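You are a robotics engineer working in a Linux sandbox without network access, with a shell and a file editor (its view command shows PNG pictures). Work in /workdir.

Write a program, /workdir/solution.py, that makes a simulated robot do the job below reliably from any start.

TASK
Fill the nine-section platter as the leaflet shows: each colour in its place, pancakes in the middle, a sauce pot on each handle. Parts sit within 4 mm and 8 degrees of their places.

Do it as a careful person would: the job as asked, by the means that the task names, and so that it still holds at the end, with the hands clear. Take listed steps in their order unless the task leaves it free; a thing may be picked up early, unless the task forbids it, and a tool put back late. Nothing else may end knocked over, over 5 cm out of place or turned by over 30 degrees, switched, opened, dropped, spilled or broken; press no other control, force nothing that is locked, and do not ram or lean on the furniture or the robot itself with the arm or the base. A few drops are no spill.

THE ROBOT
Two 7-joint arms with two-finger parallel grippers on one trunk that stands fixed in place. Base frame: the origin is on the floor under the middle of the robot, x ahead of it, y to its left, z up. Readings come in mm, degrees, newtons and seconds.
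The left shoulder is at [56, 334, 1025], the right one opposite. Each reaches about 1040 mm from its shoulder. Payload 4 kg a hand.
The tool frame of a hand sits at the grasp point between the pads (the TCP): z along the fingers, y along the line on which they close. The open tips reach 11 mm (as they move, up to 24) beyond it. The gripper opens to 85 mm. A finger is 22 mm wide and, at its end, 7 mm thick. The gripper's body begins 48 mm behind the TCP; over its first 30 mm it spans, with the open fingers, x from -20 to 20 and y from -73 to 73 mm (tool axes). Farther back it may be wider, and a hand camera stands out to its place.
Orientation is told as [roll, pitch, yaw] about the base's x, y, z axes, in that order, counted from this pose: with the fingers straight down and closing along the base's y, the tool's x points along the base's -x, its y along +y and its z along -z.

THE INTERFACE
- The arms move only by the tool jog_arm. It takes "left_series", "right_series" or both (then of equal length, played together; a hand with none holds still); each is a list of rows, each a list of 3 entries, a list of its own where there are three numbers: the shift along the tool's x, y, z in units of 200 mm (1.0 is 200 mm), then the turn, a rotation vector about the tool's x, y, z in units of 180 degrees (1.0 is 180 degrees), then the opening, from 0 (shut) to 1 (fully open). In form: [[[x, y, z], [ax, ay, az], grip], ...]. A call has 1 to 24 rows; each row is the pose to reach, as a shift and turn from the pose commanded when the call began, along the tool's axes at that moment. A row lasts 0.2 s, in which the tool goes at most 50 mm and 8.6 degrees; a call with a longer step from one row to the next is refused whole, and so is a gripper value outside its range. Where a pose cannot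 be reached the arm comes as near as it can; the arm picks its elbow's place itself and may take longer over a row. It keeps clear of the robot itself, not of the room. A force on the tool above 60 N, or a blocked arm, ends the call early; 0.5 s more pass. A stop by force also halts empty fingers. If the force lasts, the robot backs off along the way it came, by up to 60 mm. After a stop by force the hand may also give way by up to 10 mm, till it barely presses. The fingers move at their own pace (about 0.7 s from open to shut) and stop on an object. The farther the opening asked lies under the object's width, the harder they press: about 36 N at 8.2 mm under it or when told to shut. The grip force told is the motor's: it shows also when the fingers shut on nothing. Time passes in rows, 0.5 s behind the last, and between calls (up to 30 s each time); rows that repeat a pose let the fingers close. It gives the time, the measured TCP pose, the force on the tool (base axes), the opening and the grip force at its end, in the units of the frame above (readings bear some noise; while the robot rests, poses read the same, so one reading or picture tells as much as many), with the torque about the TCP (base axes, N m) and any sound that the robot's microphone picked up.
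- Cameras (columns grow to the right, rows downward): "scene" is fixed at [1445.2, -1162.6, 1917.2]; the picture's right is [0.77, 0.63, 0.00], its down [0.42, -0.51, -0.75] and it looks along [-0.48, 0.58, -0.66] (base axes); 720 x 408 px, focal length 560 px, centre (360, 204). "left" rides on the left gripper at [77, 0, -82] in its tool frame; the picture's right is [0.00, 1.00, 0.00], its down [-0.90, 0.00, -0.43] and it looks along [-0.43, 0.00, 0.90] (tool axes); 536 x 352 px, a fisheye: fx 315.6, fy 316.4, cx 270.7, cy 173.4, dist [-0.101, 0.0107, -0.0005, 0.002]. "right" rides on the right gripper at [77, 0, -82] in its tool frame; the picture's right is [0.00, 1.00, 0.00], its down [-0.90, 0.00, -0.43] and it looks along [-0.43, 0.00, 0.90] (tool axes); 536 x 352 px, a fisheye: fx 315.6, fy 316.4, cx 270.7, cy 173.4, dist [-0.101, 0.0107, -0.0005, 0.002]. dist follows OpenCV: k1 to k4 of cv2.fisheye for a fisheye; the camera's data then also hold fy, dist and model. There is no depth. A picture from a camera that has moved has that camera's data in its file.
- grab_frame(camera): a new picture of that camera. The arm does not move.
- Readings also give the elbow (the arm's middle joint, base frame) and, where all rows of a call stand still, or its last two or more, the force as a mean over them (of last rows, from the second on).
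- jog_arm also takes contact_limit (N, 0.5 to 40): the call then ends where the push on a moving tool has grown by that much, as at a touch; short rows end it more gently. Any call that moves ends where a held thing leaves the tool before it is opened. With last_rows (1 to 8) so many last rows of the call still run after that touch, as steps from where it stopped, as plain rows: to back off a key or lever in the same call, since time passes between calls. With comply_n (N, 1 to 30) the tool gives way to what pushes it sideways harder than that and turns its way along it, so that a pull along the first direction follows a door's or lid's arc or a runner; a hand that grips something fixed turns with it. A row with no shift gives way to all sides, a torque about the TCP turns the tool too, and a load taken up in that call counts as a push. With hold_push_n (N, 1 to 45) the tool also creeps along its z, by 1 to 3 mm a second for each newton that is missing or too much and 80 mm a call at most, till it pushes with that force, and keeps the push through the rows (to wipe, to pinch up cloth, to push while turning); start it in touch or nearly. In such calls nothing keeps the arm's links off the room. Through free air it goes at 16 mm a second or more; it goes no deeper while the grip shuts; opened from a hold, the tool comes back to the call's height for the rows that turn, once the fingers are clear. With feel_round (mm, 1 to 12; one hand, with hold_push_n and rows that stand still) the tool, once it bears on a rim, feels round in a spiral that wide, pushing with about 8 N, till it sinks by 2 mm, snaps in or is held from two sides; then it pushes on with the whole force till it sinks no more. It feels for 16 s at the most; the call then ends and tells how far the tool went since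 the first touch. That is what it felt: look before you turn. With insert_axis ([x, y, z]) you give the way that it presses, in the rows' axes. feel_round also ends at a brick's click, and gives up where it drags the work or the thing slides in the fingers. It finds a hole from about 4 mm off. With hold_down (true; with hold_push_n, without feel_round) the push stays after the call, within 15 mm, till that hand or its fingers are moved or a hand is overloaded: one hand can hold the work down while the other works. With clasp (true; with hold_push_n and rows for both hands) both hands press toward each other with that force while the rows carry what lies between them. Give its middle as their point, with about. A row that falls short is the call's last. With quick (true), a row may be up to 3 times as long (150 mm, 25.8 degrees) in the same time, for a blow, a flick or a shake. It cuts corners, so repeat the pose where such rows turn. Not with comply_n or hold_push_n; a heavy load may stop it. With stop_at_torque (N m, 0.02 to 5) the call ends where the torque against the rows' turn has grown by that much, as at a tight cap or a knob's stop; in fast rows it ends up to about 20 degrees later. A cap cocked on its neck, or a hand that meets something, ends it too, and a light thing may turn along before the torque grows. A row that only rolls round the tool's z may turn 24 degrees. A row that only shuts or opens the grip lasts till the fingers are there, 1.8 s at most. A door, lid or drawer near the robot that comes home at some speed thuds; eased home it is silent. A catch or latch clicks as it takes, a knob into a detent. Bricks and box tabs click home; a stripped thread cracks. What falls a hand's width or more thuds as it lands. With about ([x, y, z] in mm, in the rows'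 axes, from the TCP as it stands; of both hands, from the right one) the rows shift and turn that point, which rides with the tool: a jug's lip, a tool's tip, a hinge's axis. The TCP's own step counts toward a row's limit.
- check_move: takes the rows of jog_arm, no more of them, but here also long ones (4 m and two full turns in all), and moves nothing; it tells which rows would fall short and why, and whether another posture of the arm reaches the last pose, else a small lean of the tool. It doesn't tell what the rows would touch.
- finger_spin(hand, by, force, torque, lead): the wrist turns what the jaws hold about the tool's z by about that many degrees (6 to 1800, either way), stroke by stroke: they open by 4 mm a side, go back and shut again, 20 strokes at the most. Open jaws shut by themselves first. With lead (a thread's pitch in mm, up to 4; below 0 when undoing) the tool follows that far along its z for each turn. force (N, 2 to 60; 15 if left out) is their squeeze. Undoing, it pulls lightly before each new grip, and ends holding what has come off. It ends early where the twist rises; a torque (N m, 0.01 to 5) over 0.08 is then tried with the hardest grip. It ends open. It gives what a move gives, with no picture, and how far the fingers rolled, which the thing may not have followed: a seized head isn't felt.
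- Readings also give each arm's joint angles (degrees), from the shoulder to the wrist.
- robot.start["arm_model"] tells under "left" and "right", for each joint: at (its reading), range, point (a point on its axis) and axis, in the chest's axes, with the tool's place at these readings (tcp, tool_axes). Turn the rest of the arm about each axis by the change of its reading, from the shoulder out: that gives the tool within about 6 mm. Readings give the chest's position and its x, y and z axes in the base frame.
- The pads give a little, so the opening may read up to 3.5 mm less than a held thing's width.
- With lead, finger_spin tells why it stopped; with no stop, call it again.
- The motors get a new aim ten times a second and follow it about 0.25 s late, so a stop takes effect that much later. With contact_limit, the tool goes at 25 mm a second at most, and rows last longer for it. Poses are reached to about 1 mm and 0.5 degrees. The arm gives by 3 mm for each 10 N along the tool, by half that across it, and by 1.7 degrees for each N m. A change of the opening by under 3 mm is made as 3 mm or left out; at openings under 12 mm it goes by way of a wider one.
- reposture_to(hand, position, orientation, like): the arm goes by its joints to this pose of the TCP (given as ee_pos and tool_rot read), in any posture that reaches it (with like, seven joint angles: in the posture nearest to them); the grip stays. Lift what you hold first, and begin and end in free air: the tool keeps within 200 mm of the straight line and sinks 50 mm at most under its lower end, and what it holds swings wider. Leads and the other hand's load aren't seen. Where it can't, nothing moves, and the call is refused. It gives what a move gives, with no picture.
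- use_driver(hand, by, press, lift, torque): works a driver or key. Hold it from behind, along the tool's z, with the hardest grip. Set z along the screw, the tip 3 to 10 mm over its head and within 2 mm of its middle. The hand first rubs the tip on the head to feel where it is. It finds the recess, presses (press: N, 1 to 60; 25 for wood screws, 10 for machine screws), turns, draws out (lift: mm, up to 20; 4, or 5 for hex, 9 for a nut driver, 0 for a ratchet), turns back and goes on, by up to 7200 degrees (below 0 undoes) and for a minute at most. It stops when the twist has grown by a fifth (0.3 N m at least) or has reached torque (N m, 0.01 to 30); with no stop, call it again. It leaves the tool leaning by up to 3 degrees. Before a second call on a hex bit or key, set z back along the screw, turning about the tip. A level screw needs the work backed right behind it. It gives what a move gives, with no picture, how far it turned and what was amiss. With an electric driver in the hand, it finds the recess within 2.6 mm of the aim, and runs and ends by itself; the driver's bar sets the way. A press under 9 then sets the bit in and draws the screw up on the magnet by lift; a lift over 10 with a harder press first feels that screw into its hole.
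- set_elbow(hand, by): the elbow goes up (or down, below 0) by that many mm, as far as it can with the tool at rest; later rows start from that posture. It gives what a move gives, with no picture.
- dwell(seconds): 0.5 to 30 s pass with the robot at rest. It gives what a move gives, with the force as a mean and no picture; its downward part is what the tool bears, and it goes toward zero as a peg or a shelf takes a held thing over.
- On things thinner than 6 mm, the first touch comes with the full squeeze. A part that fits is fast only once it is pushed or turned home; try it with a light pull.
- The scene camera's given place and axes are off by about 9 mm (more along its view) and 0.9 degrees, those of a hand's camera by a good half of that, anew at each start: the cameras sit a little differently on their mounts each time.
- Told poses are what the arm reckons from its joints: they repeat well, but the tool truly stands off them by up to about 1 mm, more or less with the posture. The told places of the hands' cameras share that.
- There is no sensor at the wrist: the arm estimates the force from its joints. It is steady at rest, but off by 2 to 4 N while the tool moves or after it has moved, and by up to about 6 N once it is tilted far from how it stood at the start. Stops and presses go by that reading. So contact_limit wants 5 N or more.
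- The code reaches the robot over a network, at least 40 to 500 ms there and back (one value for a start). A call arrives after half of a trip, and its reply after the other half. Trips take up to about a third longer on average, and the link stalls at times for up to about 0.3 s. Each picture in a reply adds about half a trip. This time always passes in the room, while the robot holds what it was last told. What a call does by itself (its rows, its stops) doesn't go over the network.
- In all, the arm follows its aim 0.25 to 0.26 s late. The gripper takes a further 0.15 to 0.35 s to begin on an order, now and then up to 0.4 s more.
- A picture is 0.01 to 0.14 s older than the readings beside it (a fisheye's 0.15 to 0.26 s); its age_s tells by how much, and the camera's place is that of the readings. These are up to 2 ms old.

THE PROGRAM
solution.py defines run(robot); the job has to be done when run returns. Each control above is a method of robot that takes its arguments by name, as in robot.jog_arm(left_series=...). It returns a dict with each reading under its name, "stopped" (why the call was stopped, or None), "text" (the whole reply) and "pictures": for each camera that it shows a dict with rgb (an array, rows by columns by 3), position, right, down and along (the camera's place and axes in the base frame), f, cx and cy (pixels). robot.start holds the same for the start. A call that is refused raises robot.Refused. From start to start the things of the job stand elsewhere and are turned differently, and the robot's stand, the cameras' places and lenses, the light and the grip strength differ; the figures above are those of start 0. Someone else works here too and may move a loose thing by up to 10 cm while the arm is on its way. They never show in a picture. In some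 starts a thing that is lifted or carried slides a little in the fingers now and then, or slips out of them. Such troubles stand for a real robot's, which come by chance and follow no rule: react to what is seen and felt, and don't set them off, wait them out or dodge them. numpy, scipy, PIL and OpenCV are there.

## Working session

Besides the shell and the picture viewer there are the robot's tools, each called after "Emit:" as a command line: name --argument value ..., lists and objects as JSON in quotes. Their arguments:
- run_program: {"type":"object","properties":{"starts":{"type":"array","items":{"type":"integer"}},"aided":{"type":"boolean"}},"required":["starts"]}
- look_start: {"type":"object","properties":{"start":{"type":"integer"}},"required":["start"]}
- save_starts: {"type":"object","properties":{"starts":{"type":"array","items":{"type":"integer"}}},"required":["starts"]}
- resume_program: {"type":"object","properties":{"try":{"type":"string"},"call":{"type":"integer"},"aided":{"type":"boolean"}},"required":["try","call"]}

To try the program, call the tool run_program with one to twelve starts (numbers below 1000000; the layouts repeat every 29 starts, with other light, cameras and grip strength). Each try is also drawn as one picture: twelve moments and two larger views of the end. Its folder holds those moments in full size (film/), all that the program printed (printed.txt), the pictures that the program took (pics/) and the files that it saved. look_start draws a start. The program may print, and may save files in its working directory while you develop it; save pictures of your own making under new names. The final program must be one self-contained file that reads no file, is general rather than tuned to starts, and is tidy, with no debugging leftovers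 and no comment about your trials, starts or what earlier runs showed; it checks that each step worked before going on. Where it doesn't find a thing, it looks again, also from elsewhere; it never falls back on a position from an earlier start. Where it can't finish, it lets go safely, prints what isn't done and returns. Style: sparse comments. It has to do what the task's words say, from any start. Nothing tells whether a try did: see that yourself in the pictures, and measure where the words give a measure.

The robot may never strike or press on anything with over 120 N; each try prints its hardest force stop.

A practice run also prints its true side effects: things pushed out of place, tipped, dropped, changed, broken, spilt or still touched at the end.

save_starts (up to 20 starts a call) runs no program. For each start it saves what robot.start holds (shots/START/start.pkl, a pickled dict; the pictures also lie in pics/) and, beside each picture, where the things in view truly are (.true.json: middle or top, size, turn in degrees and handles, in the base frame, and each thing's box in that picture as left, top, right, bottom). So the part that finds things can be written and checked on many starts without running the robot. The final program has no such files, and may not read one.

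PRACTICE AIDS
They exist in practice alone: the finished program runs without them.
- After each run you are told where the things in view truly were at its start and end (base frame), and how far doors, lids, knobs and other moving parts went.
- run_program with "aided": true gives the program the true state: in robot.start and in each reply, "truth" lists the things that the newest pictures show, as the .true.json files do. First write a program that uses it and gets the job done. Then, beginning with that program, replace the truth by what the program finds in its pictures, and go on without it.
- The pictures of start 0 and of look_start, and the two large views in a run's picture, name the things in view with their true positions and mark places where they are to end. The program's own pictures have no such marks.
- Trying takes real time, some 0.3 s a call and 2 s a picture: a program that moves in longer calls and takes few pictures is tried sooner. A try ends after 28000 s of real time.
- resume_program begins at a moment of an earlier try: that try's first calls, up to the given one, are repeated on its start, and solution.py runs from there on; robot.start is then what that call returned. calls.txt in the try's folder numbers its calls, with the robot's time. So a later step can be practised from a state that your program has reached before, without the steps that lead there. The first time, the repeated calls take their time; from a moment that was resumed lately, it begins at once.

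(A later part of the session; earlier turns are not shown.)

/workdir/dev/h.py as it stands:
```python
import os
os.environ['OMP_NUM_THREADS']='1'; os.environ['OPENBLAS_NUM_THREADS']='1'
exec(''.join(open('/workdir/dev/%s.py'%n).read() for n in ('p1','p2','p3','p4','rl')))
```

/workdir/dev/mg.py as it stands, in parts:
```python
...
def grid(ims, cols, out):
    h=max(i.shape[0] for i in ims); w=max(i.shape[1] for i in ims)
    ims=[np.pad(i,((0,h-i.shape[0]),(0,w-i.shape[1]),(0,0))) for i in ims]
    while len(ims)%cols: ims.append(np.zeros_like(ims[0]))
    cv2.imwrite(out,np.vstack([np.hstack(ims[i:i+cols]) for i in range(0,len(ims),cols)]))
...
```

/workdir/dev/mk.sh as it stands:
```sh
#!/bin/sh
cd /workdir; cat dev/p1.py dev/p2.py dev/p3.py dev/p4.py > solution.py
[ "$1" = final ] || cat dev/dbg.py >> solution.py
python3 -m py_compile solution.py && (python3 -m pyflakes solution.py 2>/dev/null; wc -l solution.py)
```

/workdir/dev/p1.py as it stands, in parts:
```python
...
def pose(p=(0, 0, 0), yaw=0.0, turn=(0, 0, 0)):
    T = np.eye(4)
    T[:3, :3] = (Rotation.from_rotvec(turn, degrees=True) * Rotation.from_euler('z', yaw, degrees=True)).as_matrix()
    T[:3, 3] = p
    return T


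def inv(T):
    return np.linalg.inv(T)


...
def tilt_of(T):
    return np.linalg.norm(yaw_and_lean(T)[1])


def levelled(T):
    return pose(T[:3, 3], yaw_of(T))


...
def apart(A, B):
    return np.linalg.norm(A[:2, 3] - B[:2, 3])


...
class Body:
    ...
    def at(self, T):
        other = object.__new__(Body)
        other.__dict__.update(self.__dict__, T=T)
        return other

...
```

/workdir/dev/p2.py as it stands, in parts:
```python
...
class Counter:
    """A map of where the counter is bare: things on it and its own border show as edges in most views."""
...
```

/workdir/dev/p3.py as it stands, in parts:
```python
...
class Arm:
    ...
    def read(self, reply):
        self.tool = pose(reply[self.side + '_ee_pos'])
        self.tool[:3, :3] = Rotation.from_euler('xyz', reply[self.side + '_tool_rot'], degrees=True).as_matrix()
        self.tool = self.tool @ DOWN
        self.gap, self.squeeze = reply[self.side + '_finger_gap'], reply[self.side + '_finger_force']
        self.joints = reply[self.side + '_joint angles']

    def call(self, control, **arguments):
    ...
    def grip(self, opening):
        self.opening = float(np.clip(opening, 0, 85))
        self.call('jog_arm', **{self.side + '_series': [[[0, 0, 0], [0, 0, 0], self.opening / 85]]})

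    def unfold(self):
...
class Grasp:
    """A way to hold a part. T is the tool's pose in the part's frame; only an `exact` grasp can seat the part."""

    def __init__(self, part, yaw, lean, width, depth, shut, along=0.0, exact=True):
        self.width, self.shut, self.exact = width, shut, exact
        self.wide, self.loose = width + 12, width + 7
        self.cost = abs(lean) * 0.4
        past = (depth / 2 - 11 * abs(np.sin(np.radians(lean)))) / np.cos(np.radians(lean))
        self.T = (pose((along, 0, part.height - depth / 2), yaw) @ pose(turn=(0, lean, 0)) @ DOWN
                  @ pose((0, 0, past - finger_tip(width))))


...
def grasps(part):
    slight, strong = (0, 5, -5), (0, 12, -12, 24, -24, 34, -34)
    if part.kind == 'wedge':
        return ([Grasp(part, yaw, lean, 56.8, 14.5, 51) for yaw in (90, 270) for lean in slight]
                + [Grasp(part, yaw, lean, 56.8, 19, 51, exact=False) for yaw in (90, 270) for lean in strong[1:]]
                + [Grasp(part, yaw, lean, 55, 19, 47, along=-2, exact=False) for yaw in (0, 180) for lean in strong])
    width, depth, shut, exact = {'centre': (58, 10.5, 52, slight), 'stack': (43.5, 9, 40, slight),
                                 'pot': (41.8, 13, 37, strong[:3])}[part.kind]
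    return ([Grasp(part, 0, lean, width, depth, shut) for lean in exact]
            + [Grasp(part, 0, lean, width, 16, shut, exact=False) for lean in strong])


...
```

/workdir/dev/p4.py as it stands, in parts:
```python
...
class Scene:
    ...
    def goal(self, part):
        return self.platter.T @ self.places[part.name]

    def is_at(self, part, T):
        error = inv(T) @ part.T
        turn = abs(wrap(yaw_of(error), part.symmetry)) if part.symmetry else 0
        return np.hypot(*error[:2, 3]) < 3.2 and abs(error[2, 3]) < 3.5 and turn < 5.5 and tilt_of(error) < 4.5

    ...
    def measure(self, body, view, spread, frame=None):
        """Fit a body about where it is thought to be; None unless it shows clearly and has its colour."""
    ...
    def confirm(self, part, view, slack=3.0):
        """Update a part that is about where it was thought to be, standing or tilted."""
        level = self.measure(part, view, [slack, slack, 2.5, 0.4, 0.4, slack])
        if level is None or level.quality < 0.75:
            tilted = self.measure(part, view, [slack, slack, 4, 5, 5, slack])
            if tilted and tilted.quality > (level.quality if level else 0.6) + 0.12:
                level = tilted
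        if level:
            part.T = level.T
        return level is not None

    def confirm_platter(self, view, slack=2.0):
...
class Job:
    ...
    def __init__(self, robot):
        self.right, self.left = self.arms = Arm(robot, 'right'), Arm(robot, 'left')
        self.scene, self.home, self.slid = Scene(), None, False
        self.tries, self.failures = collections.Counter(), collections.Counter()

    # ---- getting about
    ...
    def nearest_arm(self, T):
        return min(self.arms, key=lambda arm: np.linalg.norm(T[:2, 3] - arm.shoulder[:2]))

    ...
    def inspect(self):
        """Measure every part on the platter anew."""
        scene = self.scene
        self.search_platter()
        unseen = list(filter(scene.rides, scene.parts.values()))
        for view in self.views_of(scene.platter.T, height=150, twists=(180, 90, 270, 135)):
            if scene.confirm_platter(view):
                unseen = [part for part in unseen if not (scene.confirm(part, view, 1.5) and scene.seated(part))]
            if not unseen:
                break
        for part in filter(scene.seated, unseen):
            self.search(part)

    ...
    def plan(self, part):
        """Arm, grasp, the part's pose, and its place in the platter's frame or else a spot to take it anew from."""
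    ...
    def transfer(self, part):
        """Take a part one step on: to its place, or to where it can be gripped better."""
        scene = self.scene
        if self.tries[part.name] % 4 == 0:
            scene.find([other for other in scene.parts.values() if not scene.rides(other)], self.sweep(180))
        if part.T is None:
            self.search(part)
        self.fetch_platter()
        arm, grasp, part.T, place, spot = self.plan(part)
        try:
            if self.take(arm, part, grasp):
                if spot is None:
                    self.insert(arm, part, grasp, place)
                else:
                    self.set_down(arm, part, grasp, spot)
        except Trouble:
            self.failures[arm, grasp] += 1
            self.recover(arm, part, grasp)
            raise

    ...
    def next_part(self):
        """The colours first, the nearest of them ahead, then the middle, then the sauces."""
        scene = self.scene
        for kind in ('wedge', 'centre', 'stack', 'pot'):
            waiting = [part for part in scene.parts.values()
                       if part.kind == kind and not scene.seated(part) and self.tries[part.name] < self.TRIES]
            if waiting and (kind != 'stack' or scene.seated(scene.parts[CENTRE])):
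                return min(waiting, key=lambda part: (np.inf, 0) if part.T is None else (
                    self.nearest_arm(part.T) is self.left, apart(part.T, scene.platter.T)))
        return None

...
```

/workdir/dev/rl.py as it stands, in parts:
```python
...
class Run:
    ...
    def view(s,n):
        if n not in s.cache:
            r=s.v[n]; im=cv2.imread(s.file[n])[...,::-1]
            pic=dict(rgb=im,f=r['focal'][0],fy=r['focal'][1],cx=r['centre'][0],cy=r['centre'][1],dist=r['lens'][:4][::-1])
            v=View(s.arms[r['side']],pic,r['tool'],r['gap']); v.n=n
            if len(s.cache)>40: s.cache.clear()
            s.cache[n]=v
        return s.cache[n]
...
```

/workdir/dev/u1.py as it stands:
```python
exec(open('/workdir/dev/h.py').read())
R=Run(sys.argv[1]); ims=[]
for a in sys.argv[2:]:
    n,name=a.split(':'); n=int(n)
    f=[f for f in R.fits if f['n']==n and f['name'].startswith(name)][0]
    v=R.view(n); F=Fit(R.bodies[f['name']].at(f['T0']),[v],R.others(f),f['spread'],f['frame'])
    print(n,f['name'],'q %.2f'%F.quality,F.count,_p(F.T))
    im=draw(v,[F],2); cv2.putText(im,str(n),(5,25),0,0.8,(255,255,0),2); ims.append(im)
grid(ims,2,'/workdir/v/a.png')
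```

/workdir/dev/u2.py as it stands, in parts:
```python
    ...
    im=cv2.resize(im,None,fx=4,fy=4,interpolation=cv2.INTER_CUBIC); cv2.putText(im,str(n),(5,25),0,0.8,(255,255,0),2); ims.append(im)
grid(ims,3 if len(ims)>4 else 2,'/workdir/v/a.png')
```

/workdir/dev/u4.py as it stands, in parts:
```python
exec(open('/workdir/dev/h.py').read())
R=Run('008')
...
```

View /workdir/runs/010_start34/film.png

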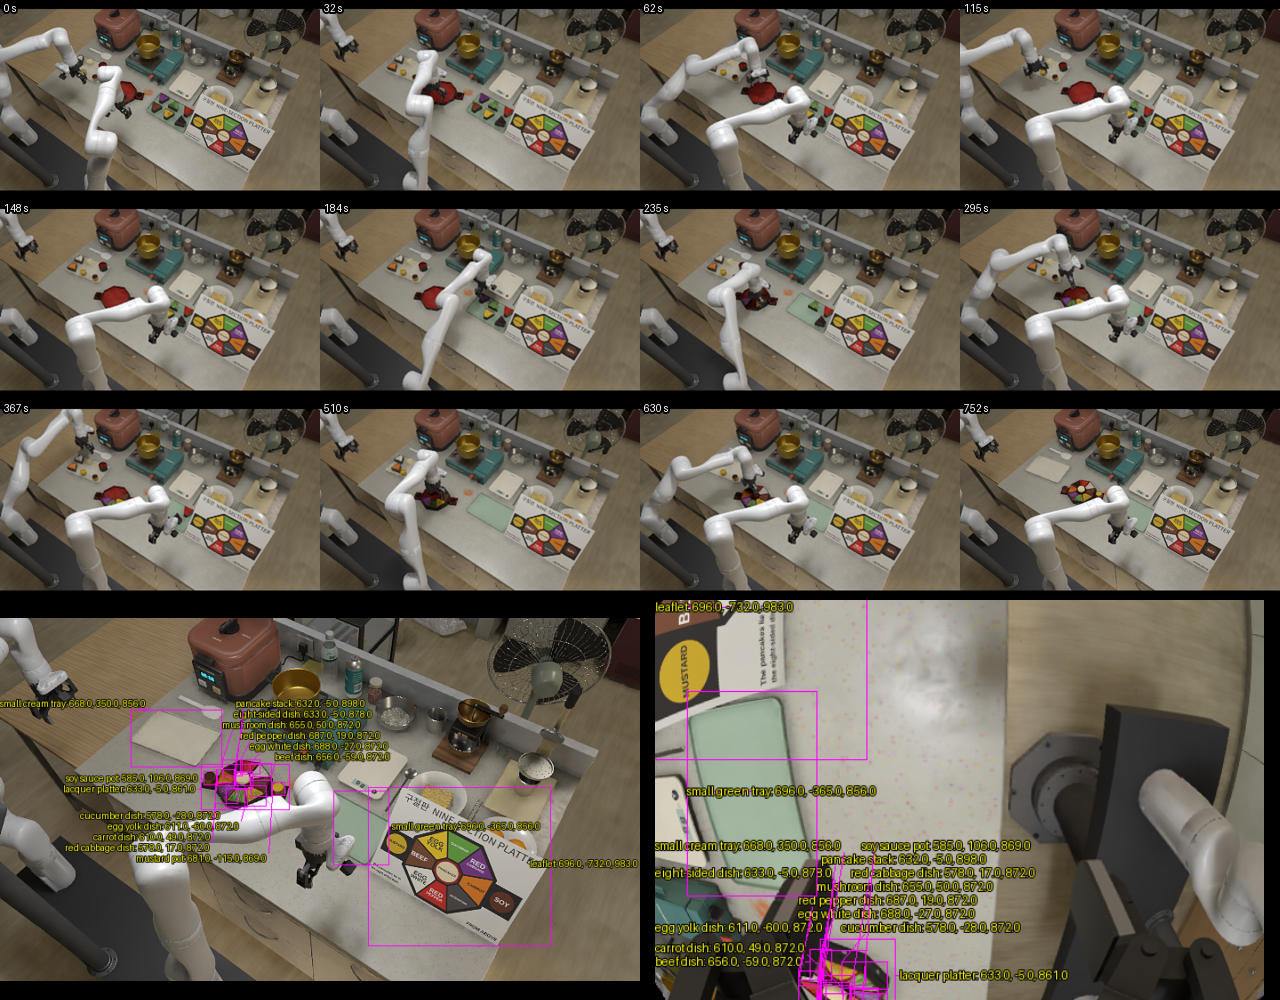

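```bash
cd /workdir && grep -n -B3 -A3 "left th" runs/008_start116/trace.txt | cut -c1-200 | head -90; grep -c "" runs/008_start116/trace.txt; grep -l "left the tool" runs/*/calls.txt runs/*/printed.txt 2>/dev/null
```

```text
273-180   376       fit red pepper  OK q0.81 n110 d [ 0.3  0.8 -0.4] [ 1.7 -0.3  0.4] (536.7 -147.4 849.7|0.2 t1.7)
274-181   378     r jog 7.0 (537.3 -149.1 890.2|-90.0 t1.9) gap 68.8 0.2 F [0.1, -1.6, -0.8] j3 -0.4 j7 71.1 
275-182   379     r jog  (537.3 -149.0 890.0|-90.0 t1.9) gap 56.4 18.9 F [-0.1, -1.8, -0.6] j3 -0.4 j7 71.1 
276:183   381     r jog 15 (536.2 -148.8 920.9|-90.0 t1.9) gap 51.7 0.1 F [-0.8, -1.5, -1.7] j3 1.1 j7 71.6 stopped in row 5 (right hand): the held thing left the tool; the commanded pose is now the m
277-183   381 TROUBLE red pepper: it did not come up
278-183   381 RECOVER
279-184   382     r jog  (536.2 -148.9 920.6|-90.0 t1.9) gap 63.6 0.1 F [-0.8, -1.5, -1.8] j3 1.1 j7 71.6 
--
354-229   478     look r 229
355-229   478       fit red pepper HELD OK q0.92 n85 d [-0.  -0.1 -0.1] [ 0.3  0.  -0. ] (535.2 -148.5 903.5|-0.3 t0.5)
356-229   478       fit red pepper HELD OK q0.93 n85 d [ 0.   0.  -0.1] [ 0.5 -0.1  0. ] (535.2 -148.4 903.5|-0.3 t0.6)
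357:230   480     r jog  (538.4 -148.1 903.8|-90.4 t1.3) gap 51.7 0.6 F [-0.3, -1.8, 1.6] j3 2.7 j7 68.9 stopped in row 5 (right hand): the held thing left the tool; the commanded pose is now the meas
358:230   480 TROUBLE the right arm did not arrive: stopped in row 5 (right hand): the held thing left the tool; the commanded pose is now the measured one
359-231   481     r jog 6 (539.5 -147.7 903.7|-90.4 t1.3) gap 51.7 0.3 F [-1.2, -1.1, 0.3] j3 2.5 j7 68.8 stopped in row 3 (right hand): the force on the tool changed by as much as was asked; the comm
360-232   483     r jog  (538.5 -148.2 903.1|-90.4 t1.5) gap 64.4 0.1 F [0.8, -1.6, -1.0] j3 2.6 j7 68.7 
361-233   485     r jog  (538.8 -148.3 960.6|-90.4 t1.5) gap 64.4 0.0 F [0.6, -1.5, -1.8] j3 2.3 j7 68.6 
1284
runs/008_start116/printed.txt
```

```bash
cd /workdir && grep -E "HELD" runs/010_*/trace.txt | awk '{ $1=$1 };1' | sed -E 's/runs.010_start//; s/.trace.txt//' | awk 'NR%2==1' | cut -c1-120 | head -60; grep -E "^ *(20[4-9]|21[0-9]|220) " runs/010_start34/trace.txt | cut -c1-170
```

```text
145: 54 124 fit beef HELD FAIL q0.57 n128 d [-0.6 -1. -1.8] [ 0.3 -0.1 -0. ] (504.8 7.4 899.0|-171.0 t0.7)
145: 70 156 fit red cabbage HELD OK q0.92 n133 d [ 0.1 -0.1 0.2] [ 0. 0.1 -0.2] (604.2 68.3 901.9|54.2 t0.1)
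145: 85 187 fit egg yolk HELD OK q0.85 n129 d [ 0.1 -0.1 0.2] [ 0.1 0. -0.1] (515.1 53.6 905.1|143.8 t0.2)
145:100 217 fit cucumber HELD FAIL q0.62 n133 d [-0.1 -2.6 -1.3] [ 0. 0.1 -0.2] (559.7 79.7 902.6|98.9 t0.5)
145:115 246 fit mushroom HELD OK q0.92 n134 d [ 0.2 -0. 0. ] [-0. 0. 0.1] (617.5 -20.5 904.5|-35.5 t0.2)
145:130 276 fit red pepper HELD OK q0.95 n116 d [-0.6 0. -0.1] [-0.1 0.1 0.1] (577.2 -45.3 904.0|-80.4 t0.3)
145:148 315 fit carrot HELD OK q0.88 n125 d [ 0.2 -0.1 0. ] [0. 0. 0.2] (628.7 26.1 904.8|9.6 t0.0)
145:163 345 fit egg white HELD OK q0.77 n132 d [-1.1 0.9 -1. ] [-0.4 0. 0.1] (530.7 -34.6 914.9|-125.8 t0.4)
145:186 387 fit eight-sided dish HELD FAIL q0.48 n134 d [-2.8 0.4 -2.2] [ 0.1 0.4 -0. ] (570.0 16.5 903.6|-170.9 t0.4)
145:200 414 fit pancakes HELD FAIL q0.43 n43 d [-0.1 -0. -0.3] [0. 0.1 0. ] (566.2 16.2 915.0|159.4 t0.3)
145:215 440 fit mustard HELD OK q0.83 n50 d [-0.1 -0.2 -0.2] [0. 0.1 0. ] (447.5 -4.1 904.0|174.8 t0.1)
145:229 465 fit soy HELD OK q0.95 n49 d [-0.3 0.2 0.5] [0. 0.1 0. ] (685.4 35.4 906.1|174.1 t0.2)
145:256 512 fit mustard HELD OK q0.65 n50 d [ 0.4 -0.2 0.2] [ 0. -0.1 -0. ] (446.4 -3.7 904.7|174.5 t0.2)
34: 72 168 fit beef HELD OK q0.94 n124 d [ 0.3 -0. 0.1] [-0.1 -0. 0. ] (598.5 -54.4 901.8|-66.4 t0.3)
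34: 87 198 fit red cabbage HELD OK q0.95 n134 d [ 0. -0.1 0.1] [-0. 0.1 -0.2] (515.1 28.0 903.8|158.3 t0.4)
34:102 227 fit egg yolk HELD OK q0.86 n133 d [-0.1 -0. -0. ] [-0.1 0.1 0.1] (550.4 -55.3 903.8|-111.3 t0.2)
34:117 258 fit cucumber HELD OK q0.76 n133 d [ 0.4 -2. -3.5] [-0.2 -0. -0.1] (513.5 -19.8 901.5|-156.5 t0.5)
34:182 398 fit mushroom HELD OK q0.91 n132 d [-0.6 0. 0.2] [ 0.1 0.1 -0.1] (597.5 62.7 903.3|68.1 t0.1)
34:198 429 fit red pepper HELD FAIL q0.48 n115 d [-1. 1. -3.] [-0.1 0.1 0.6] (628.5 29.1 902.8|24.3 t0.3)
34:258 548 fit carrot HELD OK q0.87 n124 d [0.3 0.4 0.4] [ 0.1 -0. -0.2] (547.5 62.3 904.1|113.4 t0.2)
34:276 587 fit egg white HELD OK q0.87 n127 d [-1. 0.3 -0.1] [ 0.2 0.3 -0.6] (632.4 -19.1 914.1|-21.9 t0.5)
34:295 621 fit eight-sided dish HELD OK q0.82 n126 d [-0.1 0.2 -0.1] [ 0.1 0.2 -0. ] (574.2 3.2 905.0|158.4 t0.3)
34:309 649 fit pancakes HELD OK q0.53 n45 d [-0.2 0.1 0.1] [ 0. -0. 0.] (573.6 4.0 915.6|158.7 t0.1)
34:324 673 fit soy HELD OK q0.90 n50 d [-0.5 -0.1 0.1] [-0. 0.1 0. ] (525.4 115.0 904.1|128.6 t0.4)
34:339 700 fit mustard HELD OK q0.89 n49 d [-0.3 -0.1 0.3] [-0. 0.1 -0. ] (623.2 -107.9 924.1|128.8 t0.2)
42: 68 172 fit beef HELD OK q0.76 n126 d [-0.2 -0. 0.1] [-0.1 0.1 -0.1] (590.7 50.3 901.7|-21.1 t0.5)
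42: 84 203 fit red cabbage HELD OK q0.82 n136 d [-0.4 -0.2 -0.1] [-0.1 0.1 -0.1] (473.8 47.4 903.9|-156.2 t0.2)
42:100 234 fit egg yolk HELD OK q0.80 n131 d [ 0.2 0. -0.2] [-0. 0. 0.1] (557.3 14.6 904.0|-65.7 t0.2)
42:115 261 fit cucumber HELD OK q0.81 n132 d [-0.7 0.3 0.4] [0.1 0.3 0.2] (509.1 14.4 904.9|-111.3 t0.4)
42:131 290 fit mushroom HELD OK q0.78 n154 d [-0.1 -0.5 -0.1] [-0. -0.1 -0. ] (488.0 -124.4 898.7|-0.2 t0.1)
42:145 320 fit mushroom HELD OK q0.84 n129 d [ 0. -0.5 -1.9] [ 0.2 -0.1 -0.1] (505.9 130.6 902.2|113.4 t0.2)
42:163 360 fit red pepper HELD FAIL q0.44 n118 d [-0.5 1.1 -2.3] [0.1 0.1 0.4] (553.4 130.7 903.4|69.0 t0.2)
42:181 400 fit carrot HELD OK q0.88 n123 d [ 0.3 0.1 -0. ] [0.1 0. 0.1] (471.9 95.0 903.6|159.0 t0.2)
42:197 433 fit egg white HELD OK q0.86 n129 d [ 0.1 -0. -0.1] [-0. -0. 0.1] (590.4 97.0 912.8|24.0 t0.2)
42:216 466 fit eight-sided dish HELD OK q0.85 n118 d [-0.1 -0.5 0.2] [-0.1 0.2 -0.1] (531.4 71.8 907.0|158.8 t0.2)
42:241 514 fit pancakes HELD OK q0.56 n48 d [ 0. 0. -0.3] [0. 0. 0.] (531.7 72.0 915.3|158.6 t0.2)
42:256 539 fit mustard HELD OK q0.75 n47 d [-0.2 -0.2 0.3] [-0. 0.1 0. ] (644.6 27.7 903.8|158.7 t0.2)
42:270 565 fit soy HELD OK q0.94 n48 d [ 0.1 -0.5 0.4] [-0. 0.1 0. ] (418.8 116.7 903.5|143.8 t0.2)
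204   440     look r 204
204   440       fit platter  OK q0.90 n115 d [ 0.1  0.2 -0.2] [0. 0. 0.] (573.1 3.8 850.4|113.7 t0.0)
204   440       fit red pepper  OK q0.99 n49 d [ 0.1 -0.   0.1] [-0.  -0.  -0.2] (627.3 28.4 855.4|23.5 t0.0)
204   440 PLACED red peppe [1.  0.8 0.1] -0.2 True
204   440 PLAN carrot left exact (0.0 0.0 39.2|90.0 t0.0) from (611.5 438.5 854.0|-169.4 t0.1) spot None cpu 24
205   444     r jog  (504.8 -245.6 1057.9|-176.0 t0.7) gap 64.0 0.1 F [-0.7, 0.9, 0.2] j3 14.7 j7 -1.6 
206   448     r jog  (400.5 -479.4 1141.2|90.3 t0.3) gap 64.0 0.1 F [-0.3, 0.7, 1.4] j3 40.9 j7 -59.4 
207   449     l set  (400.2 480.2 1141.0|90.0 t0.2) gap 85.1 0.0 F [-1.3, 1.4, -1.0] j3 -34.2 j7 107.8 
208   452     l jog  (515.2 456.9 1042.3|-166.6 t0.1) gap 69.2 0.1 F [-1.5, 1.6, 0.3] j3 -17.2 j7 -3.7 
209   456     l jog  (611.4 438.3 958.3|-79.5 t0.3) gap 69.2 0.0 F [-0.7, 2.0, -1.9] j3 2.8 j7 -88.2 
210   456     look l 210
210   456       fit carrot  OK q0.77 n150 d [1.4 1.  0.5] [ 0.1 -0.   0.6] (610.3 437.3 854.5|-168.8 t0.0)
210   456       fit egg white  OK q0.83 n149 d [0.8 1.5 0.4] [ 0.   0.1 -0.2] (695.5 450.6 854.1|-172.0 t0.1)
211   458     l jog  (610.5 437.0 921.7|-79.0 t0.3) gap 69.2 0.0 F [-0.5, 1.7, -0.3] j3 3.0 j7 -88.5 
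212   460     l jog 7.0 (610.3 437.5 893.6|-78.7 t0.2) gap 69.2 0.0 F [-1.9, 0.2, 0.6] j3 3.0 j7 -88.2 
213   460     look l 213
213   460       fit carrot  FAIL q0.39 n162 d [1.9 1.6 3.6] [-0.   0.   0.2] (608.8 435.3 858.0|-168.6 t0.1)
213   460       fit carrot  FAIL q0.41 n160 d [4.2 0.1 5.9] [-0.2 -3.4  0.2] (606.2 436.3 860.3|-168.5 t3.4)
213   460 TROUBLE carrot: not between the fingers
213   460 RECOVER
214   461     l jog  (610.4 437.6 893.9|-78.7 t0.2) gap 69.2 0.0 F [-1.8, 0.2, 0.6] j3 3.0 j7 -88.2 
215   464     l jog  (610.5 437.8 959.9|-78.7 t0.2) gap 69.2 0.0 F [-1.4, 0.2, -0.9] j3 3.6 j7 -88.2 
215   464 SEARCH_PLATTER
216   469     l jog  (573.2 4.1 1042.1|147.6 t0.3) gap 85.1 0.0 F [-1.1, 1.7, -0.3] j3 -25.7 j7 -8.1 
217   469     look l 217
217   469       fit platter  OK q0.83 n203 d [-0.  -1.  -0.1] [-0.   0.  -0.3] (574.0 4.1 850.3|113.4 t0.0)
217   469 PLAN carrot left exact (0.0 0.0 39.2|-90.0 t0.0) from (610.3 437.3 854.5|-168.8 t0.0) spot None cpu 24
218   470     l set  (573.2 4.2 1041.0|147.7 t0.2) gap 85.1 0.0 F [-1.3, 1.8, -0.5] j3 -16.7 j7 -5.3 
219   474     l jog  (611.3 437.1 958.6|101.3 t0.3) gap 69.2 0.1 F [-1.3, 0.0, 0.1] j3 -25.4 j7 78.5 
220   474     look l 220
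220   474       fit carrot  FAIL q0.45 n168 d [ 8.3 -0.6  2. ] [ 0.  -0.  -2.4] (602.0 436.3 856.5|-171.2 t0.0)
220   474       fit carrot  FAIL q0.36 n150 d [ 6.  -0.3  3.4] [ 1.3 -0.3 -1.3] (604.4 436.4 857.8|-170.1 t1.3)
220   474   find [('carrot', '(633.1 409.5 854.1|-168.9 t0.0)')] MISSING []
220   474 PLAN carrot left rough (-2.0 0.0 35.1|0.0 t0.0) from (633.1 409.5 854.1|-168.9 t0.0) spot (512.0 212.0 850.1|60.0 t0.0) cpu 24
```

```bash
cd /workdir && cat > dev/u5.py <<'E'
exec(open('/workdir/dev/h.py').read())
R=Run(sys.argv[1]); ims=[]
for a in sys.argv[2:]:
    n=int(a); v=R.view(n)
    im=v.rgb[...,::-1]; im=(255*(im/255)**0.8).astype(np.uint8).copy()
    cv2.putText(im,str(n),(5,25),0,0.8,(255,255,0),2); ims.append(im)
grid(ims,2 if len(ims)<5 else 3,'/workdir/v/a.png')
E
python3 dev/u5.py 010_start34 210 213 220 125
```

```text
(no output)
```

View /workdir/v/a.png

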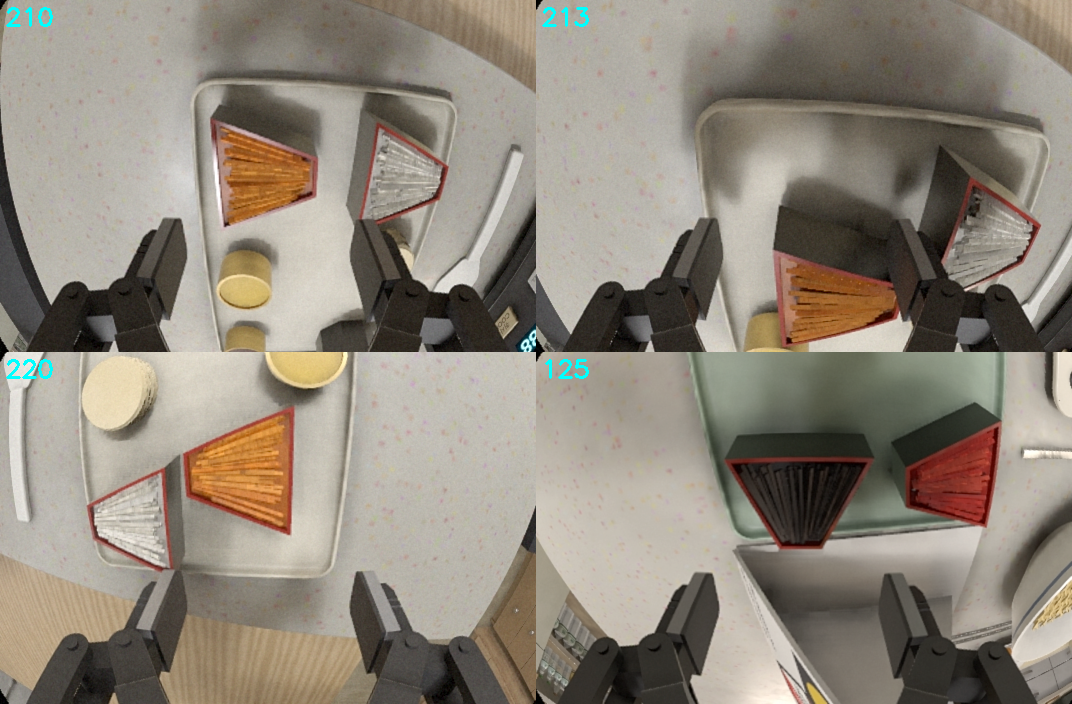

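```bash
cd /workdir && grep -A32 -m1 "PLAN pancakes" runs/010_start42/trace.txt | cut -c1-175; echo; grep -A75 -m1 "PLAN mustard" runs/010_start145/trace.txt | grep -E "mustard|soy|TROUBLE|INSP" | cut -c1-420
```

```text
221   476 PLAN pancakes left exact (0.0 0.0 39.2|0.0 t0.0) from (716.4 512.4 853.7|-150.0 t3.6) spot None cpu 20
222   480     l jog  (716.8 514.7 958.9|-150.2 t3.5) gap 55.6 0.1 F [0.0, 0.9, 0.7] j3 18.2 j7 -9.5 
223   480     look l 223
223   480       fit pancakes  OK q0.78 n61 d [-0.2 -0.1  0.6] [-0. -0.  0.] (716.6 512.6 854.2|-150.0 t3.6)
224   482     l jog  (715.9 515.5 921.5|-150.2 t3.7) gap 55.1 0.1 F [0.0, -0.6, 1.0] j3 18.0 j7 -7.8 
225   484     l jog 7.0 (716.1 515.2 892.6|-150.2 t3.7) gap 55.1 0.1 F [-0.9, -0.5, 1.3] j3 17.7 j7 -7.0 
226   484     look l 226
226   484       fit pancakes  OK q0.71 n64 d [ 0.2 -0.5 -0.1] [-0.  0. -0.] (716.2 512.9 854.1|-150.0 t3.6)
226   484       fit pancakes  OK q0.77 n63 d [ 1.  -1.1 -0.5] [-2.2 -3.2  0.2] (715.1 513.0 853.7|-149.9 t4.4)
227   487     l jog  (716.1 515.3 892.9|-150.2 t3.6) gap 50.0 1.2 F [-1.2, 1.6, -0.6] j3 17.7 j7 -6.8 stopped in row 1 (left hand): the held thing left the tool;  is now the m
227   487 TROUBLE pancakes: the grip missed
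227   487 RECOVER
228   488     l jog  (716.0 515.3 892.9|-150.2 t3.7) gap 50.0 0.1 F [-1.0, 1.7, -0.3] j3 17.7 j7 -6.8 
229   491     l jog  (716.1 515.5 959.6|-150.2 t3.7) gap 50.0 0.1 F [-0.2, 0.2, 0.4] j3 17.4 j7 -9.6 
229   491 SEARCH_PLATTER
230   495     l jog  (531.9 71.4 1039.6|151.4 t0.3) gap 85.3 0.1 F [1.1, 1.4, 0.9] j3 5.8 j7 2.0 
231   495     look l 231
231   495       fit platter  OK q0.89 n112 d [ 0.2 -0.3 -0. ] [-0.   0.   0.1] (531.8 72.3 850.4|158.7 t0.0)
231   495 PLAN pancakes left exact (1.6 0.0 40.0|0.0 t5.0) from (716.2 512.9 854.1|-165.0 t3.6) spot None cpu 20
232   499     l jog  (714.1 514.4 957.9|-165.0 t6.2) gap 55.9 0.1 F [-0.2, -0.1, 1.5] j3 13.9 j7 7.3 
233   499     look l 233
233   499       fit pancakes  OK q0.73 n61 d [-0.6  1.   0.3] [-0. -0.  0.] (717.0 512.1 854.5|-165.0 t3.6)
233   499       fit pancakes  OK q0.79 n59 d [ 0.   0.7 -0.2] [-1.1 -1.3  0.1] (716.3 512.2 854.0|-165.0 t2.8)
234   501     l jog  (714.6 515.6 921.8|-165.0 t6.2) gap 55.9 0.1 F [0.5, 2.1, 1.4] j3 13.6 j7 8.3 
235   504     l jog 7.0 (714.4 513.6 893.8|-165.0 t6.2) gap 55.9 0.0 F [-1.0, 0.4, 2.8] j3 15.6 j7 9.7 
236   504     look l 236
236   504       fit pancakes  OK q0.74 n64 d [ 0.3 -1.   0.1] [-0. -0.  0.] (716.4 513.0 854.5|-165.0 t3.5)
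236   504       fit pancakes  OK q0.83 n64 d [ 1.1 -1.7 -0.2] [-2.2 -3.   0.2] (715.6 513.4 854.2|-164.9 t3.3)
237   505     l jog 7.0 (714.2 514.9 894.2|-164.5 t5.7) gap 55.9 0.0 F [0.1, -0.2, 2.6] j3 15.9 j7 9.0 
238   506     l jog  (714.5 515.1 894.8|-164.5 t5.7) gap 41.6 3.8 F [0.2, 0.2, 3.6] j3 15.9 j7 9.0 
239   510     l jog 15 (714.4 515.1 957.4|-164.5 t5.7) gap 41.6 3.4 F [-1.6, -1.7, 0.1] j3 16.0 j7 7.2 
240   514     l jog  (530.6 72.5 956.0|158.9 t4.6) gap 41.6 3.2 F [0.2, 1.3, 0.4] j3 8.1 j7 -4.5 
241   514     look l 241

205   421 PLAN mustard left exact (0.0 0.0 38.4|0.0 t0.0) from (637.8 307.4 850.9|-180.0 t0.0) spot None cpu 18
207   425       fit mustard  OK q0.76 n64 d [-0.  -0.3 -0.8] [-0.  0. -0.] (637.8 307.6 850.2|180.0 t0.1)
207   425       fit soy  OK q0.96 n66 d [1.  0.3 1. ] [-0. -0. -0.] (640.1 377.4 854.4|-0.0 t0.0)
210   429       fit mustard  OK q0.58 n64 d [0.6 0.2 1.8] [-0.  0. -0.] (637.3 307.4 851.9|180.0 t0.1)
210   429       fit mustard  OK q0.75 n64 d [-0.2 -0.1  2.4] [-0.3  1.4  0. ] (638.0 307.8 852.6|-180.0 t1.5)
215   440       fit mustard HELD OK q0.83 n50 d [-0.1 -0.2 -0.2] [0.  0.1 0. ] (447.5 -4.1 904.0|174.8 t0.1)
215   440       fit mustard HELD OK q0.84 n50 d [-0.1 -0.2 -0.4] [ 0.   0.3 -0. ] (447.5 -4.0 903.8|174.8 t0.2)
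220   448       fit mustard  OK q0.94 n52 d [-0.6 -0.2 -0. ] [-0.  0. -0.] (448.5 -2.9 856.1|174.3 t0.0)
220   448 PLACED mustard [-1.5 -0.1 -0. ] 0.0 True
220   448 PLAN soy left exact (3.8 0.0 40.2|0.0 t12.0) from (640.1 377.4 854.4|180.0 t0.0) spot None cpu 19
222   452       fit soy  OK q0.97 n61 d [-0.2  0.7  0.7] [0. 0. 0.] (640.3 376.6 855.1|180.0 t0.0)
225   456       fit soy  OK q0.93 n62 d [-0.1 -0.3  0.5] [-0. -0.  0.] (640.4 376.9 855.5|-180.0 t0.0)
229   465       fit soy HELD OK q0.95 n49 d [-0.3  0.2  0.5] [0.  0.1 0. ] (685.4 35.4 906.1|174.1 t0.2)
229   465       fit soy HELD OK q0.95 n49 d [-0.6  0.2  0.8] [0.  0.5 0. ] (685.7 35.4 906.4|174.1 t0.5)
234   473       fit soy  OK q0.97 n52 d [0.1 0.  1.1] [-0. -0. -0.] (686.3 35.4 857.7|174.4 t0.0)
234   473 PLACED soy [ 0.4 -0.3  1.1] 0.0 True
234   473 INSPECT
238   478       fit mustard  FAIL q0.51 n39 d [ 0.6 -0.   1.3] [0. 0. 0.] (447.9 -3.1 857.7|174.4 t0.0)
238   478       fit mustard  OK q0.73 n37 d [-1.8  1.2  0.4] [1.3 4.  0. ] (450.1 -4.5 856.8|174.4 t4.2)
238   478       fit soy  OK q1.00 n36 d [ 0.7  0.2 -0.5] [ 0.  0. -0.] (686.5 35.8 857.0|174.3 t0.0)
```

```bash
cd /workdir && awk '$1>=234 && $1<=265' runs/010_start145/trace.txt | grep -E "mustard|platter|INSP|SEARCH" | cut -c1-140; python3 dev/u1.py 010_start145 238:mustard 220:mustard 210:mustard 207:mustard
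```

```text
234   473       fit platter  OK q0.89 n70 d [-0.   0.1  0.2] [-0. -0.  0.] (566.1 15.5 851.5|9.5 t0.0)
234   473 INSPECT
234   473 SEARCH_PLATTER
236   476       fit platter  OK q0.84 n110 d [ 0.8  0.6 -0.2] [ 0.  -0.  -0.1] (566.8 16.3 851.4|9.4 t0.0)
238   478       fit platter  OK q0.84 n78 d [0.1 0.  0. ] [-0. -0. -0.] (566.9 16.3 851.4|9.4 t0.0)
238   478       fit mustard  FAIL q0.51 n39 d [ 0.6 -0.   1.3] [0. 0. 0.] (447.9 -3.1 857.7|174.4 t0.0)
238   478       fit mustard  OK q0.73 n37 d [-1.8  1.2  0.4] [1.3 4.  0. ] (450.1 -4.5 856.8|174.4 t4.2)
240   482       fit platter  OK q0.89 n82 d [-0.1  0.1 -0.2] [0. 0. 0.] (566.8 16.4 851.2|9.4 t0.0)
240   482       fit mustard  OK q0.91 n50 d [-0.9 -0.3 -0.6] [ 0. -0.  0.] (451.0 -4.3 856.0|174.4 t4.2)
243   489       fit platter  OK q0.90 n91 d [ 0.2  0.  -0. ] [ 0. -0.  0.] (567.0 16.4 851.1|9.4 t0.0)
243   489       fit mustard  FAIL q0.51 n25 d [ 0.  -0.2 -0.2] [-0.  0. -0.] (451.2 -4.1 855.8|174.4 t4.2)
243   489       fit mustard  FAIL q0.51 n25 d [-0.  -0.6 -0.5] [-0.7  0.3 -0.1] (451.3 -3.7 855.5|174.3 t4.4)
246   496       fit platter  OK q0.89 n111 d [-0.3  0.   0.1] [0.  0.  0.1] (566.7 16.4 851.3|9.5 t0.0)
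246   496       fit mustard  OK q0.70 n54 d [0.4 0.6 0.6] [-0. -0. -0.] (450.5 -4.9 856.7|174.5 t4.2)
246   496       fit mustard  OK q0.70 n53 d [-0.1 -0.1  1.1] [1.5 0.2 0.1] (451.0 -4.3 857.2|174.5 t5.0)
246   496 INSPECTED ['beef [ 0.6 -0.4  0.1] 0.3', 'egg yolk [-0.  -0.5 -0.1] 0.1', 'cucumber [ 0.6 -0.9 -0.2] 0.2', 'red cabba [0.3 0.1 0.7]
246   496 PLAN mustard left exact (0.0 0.0 38.4|0.0 t0.0) from (450.5 -4.9 856.7|174.5 t4.2) spot None cpu 21
248   501       fit mustard  OK q0.81 n53 d [-0.6 -1.1  0.4] [ 0. -0.  0.] (451.2 -3.8 857.1|174.5 t4.2)
251   505       fit mustard  OK q0.74 n48 d [ 0.4  0.1 -0.5] [ 0.  0. -0.] (450.8 -3.9 856.7|174.5 t4.2)
251   505       fit mustard  OK q0.88 n50 d [ 1.3 -0.6  0.7] [-1.1 -2.2 -0. ] (449.9 -3.1 857.7|174.5 t1.8)
256   512       fit mustard HELD OK q0.65 n50 d [ 0.4 -0.2  0.2] [ 0.  -0.1 -0. ] (446.4 -3.7 904.7|174.5 t0.2)
256   512       fit mustard HELD OK q0.90 n50 d [ 1.6 -0.5 -0.6] [-0.  -1.4  0. ] (445.2 -3.3 903.9|174.5 t1.4)
256   512       fit platter  OK q0.91 n67 d [ 0.  -0.   0.1] [-0.  -0.  -0.2] (566.7 16.4 851.3|9.3 t0.0)
261   520       fit platter  OK q0.81 n72 d [ 0.  -0.1 -0.2] [-0. -0.  0.] (566.8 16.3 851.2|9.3 t0.0)
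261   520       fit mustard  OK q0.92 n52 d [-0.1 -0.3  0.1] [-0.  0. -0.] (447.5 -3.1 856.3|174.5 t0.0)
261   520 PLACED mustard [-0.7 -0.1  0.1] 0.0 True
261   520 INSPECT
261   520 SEARCH_PLATTER
263   523       fit platter  OK q0.86 n110 d [ 0.4 -0.1 -0.1] [-0.  -0.   0.1] (567.2 16.3 851.0|9.4 t0.0)
265   525       fit platter  OK q0.86 n79 d [-0.1 -0.2  0.2] [-0.   0.   0.1] (567.0 16.1 851.2|9.5 t0.0)
265   525       fit mustard  FAIL q0.50 n38 d [0.7 0.2 1.6] [0. 0. 0.] (447.1 -3.7 857.9|174.7 t0.0)
265   525       fit mustard  OK q0.74 n37 d [-1.5  1.3  0.9] [1.2 3.6 0. ] (449.3 -5.1 857.3|174.7 t3.8)
238 mustard q 0.51 39 (447.9 -3.1 857.7|174.4 t0.0)
220 mustard q 0.94 52 (448.5 -2.9 856.1|174.3 t0.0)
210 mustard q 0.58 64 (637.3 307.4 851.9|180.0 t0.1)
207 mustard q 0.76 64 (637.8 307.6 850.2|180.0 t0.1)
```

View /workdir/v/a.png

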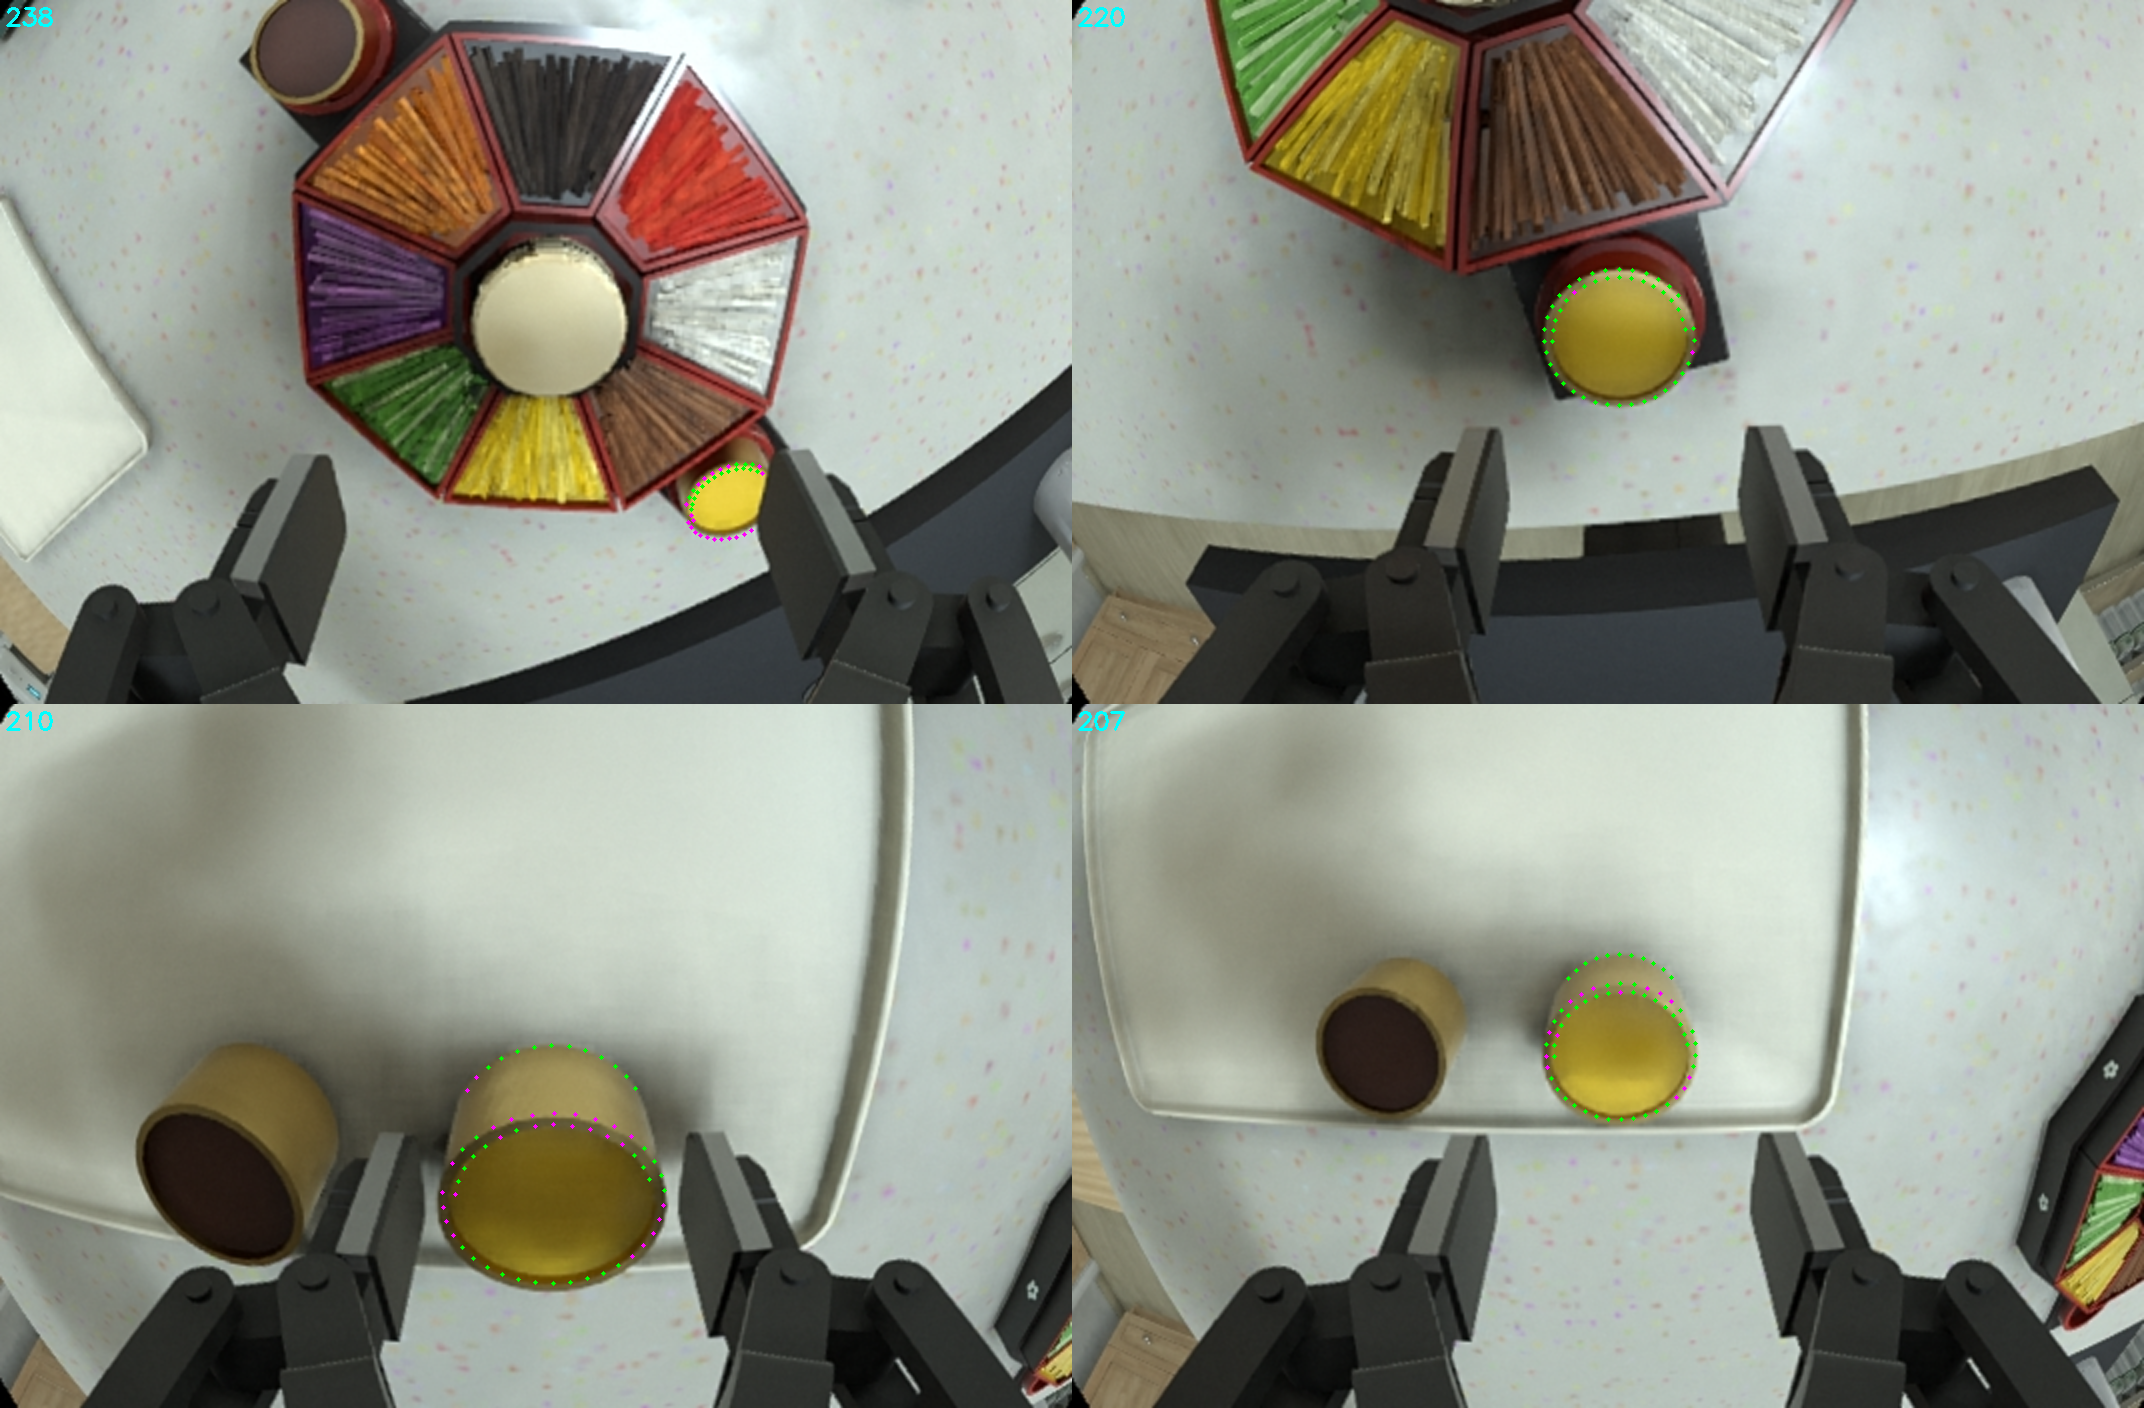

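```bash
cd /workdir && python3 - <<'E'
import re
def sub(f,a,b):
    s=open(f).read(); assert s.count(a)==1,(f,a,s.count(a)); open(f,'w').write(s.replace(a,b))
sub('dev/p3.py','''        self.call('jog_arm', **{self.side + '_series': [[[0, 0, 0], [0, 0, 0], self.opening / 85]]})
''','''        for _ in range(3):
            if not self.call('jog_arm', **{self.side + '_series': [[[0, 0, 0], [0, 0, 0], self.opening / 85]]}):
                return
''')
sub('dev/p3.py','shut, along=0.0, exact=True):','shut, exact=True, middle=(0, 0)):')
sub('dev/p3.py','pose((along, 0, part.height','pose((*middle, part.height')
sub('dev/p3.py','''    if part.kind == 'wedge':
        return''','''    if part.kind == 'wedge':
        # End to end, or else between a slanted side and the far corner; both slanted sides would squeeze it out.
        return''')
sub('dev/p3.py','''                + [Grasp(part, yaw, lean, 55, 19, 47, along=-2, exact=False) for yaw in (0, 180) for lean in strong])''',
'''                + [Grasp(part, yaw - 22.5 * s, lean, 65, 19, 58, exact=False, middle=(15.9, 5.2 * s))
                   for yaw in (0, 180) for s in (1, -1) for lean in strong])''')
sub('dev/p4.py','''        level = self.measure(part, view, [slack, slack, 2.5, 0.4, 0.4, slack])
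        if level is None or level.quality < 0.75:
            tilted = self.measure(part, view, [slack, slack, 4, 5, 5, slack])
            if tilted and tilted.quality > (level.quality if level else 0.6) + 0.12:
                level = tilted
        if level:
            part.T = level.T
        return level is not None
''','''        fit = self.measure(part, view, [slack, slack, 2.5, 0.4, 0.4, slack])
        if fit is None or fit.quality < 0.75:
            tilted = self.measure(part, view, [slack, slack, 4, 5, 5, slack])
            if tilted and tilted.quality > (fit.quality if fit else 0.6) + 0.12:
                fit = tilted
        if fit:
            top = pose((0, 0, part.height))
            part.T = fit.T if tilt_of(fit.T) > 5.5 else levelled(fit.T @ top) @ inv(top)
        return fit is not None

    def shows_seated(self, part, view):
        before, part.T = part.T, self.goal(part)
        fit = self.measure(part, view, [1.5, 1.5, 1.5, 0.4, 0.4, 1.5])
        seated = fit is not None and self.is_at(part.at(fit.T), part.T)
        part.T = fit.T if seated else before
        return seated
''')
sub('dev/p4.py','''if not (scene.confirm(part, view, 1.5) and scene.seated(part))]''','''if not scene.shows_seated(part, view)]''')
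sub('dev/p4.py','''        arm, grasp, part.T, place, spot = self.plan(part)
        try:
''','''        arm, grasp, part.T, place, spot = self.plan(part)
        if spot is not None and part not in self.awkward:
            self.awkward.add(part)
            return
        try:
''')
sub('dev/p4.py','''        self.tries, self.failures = collections.Counter(), collections.Counter()
''','''        self.tries, self.failures, self.awkward = collections.Counter(), collections.Counter(), set()
''')
sub('dev/p4.py','''                return min(waiting, key=lambda part: (np.inf, 0) if part.T is None else (
                    self.nearest_arm(part.T) is self.left, apart(part.T, scene.platter.T)))''','''                return min(waiting, key=lambda part: (np.inf,) if part.T is None else (
                    part in self.awkward, self.nearest_arm(part.T) is self.left, apart(part.T, scene.platter.T)))''')
E
dev/mk.sh
```

```text
1638 solution.py
```

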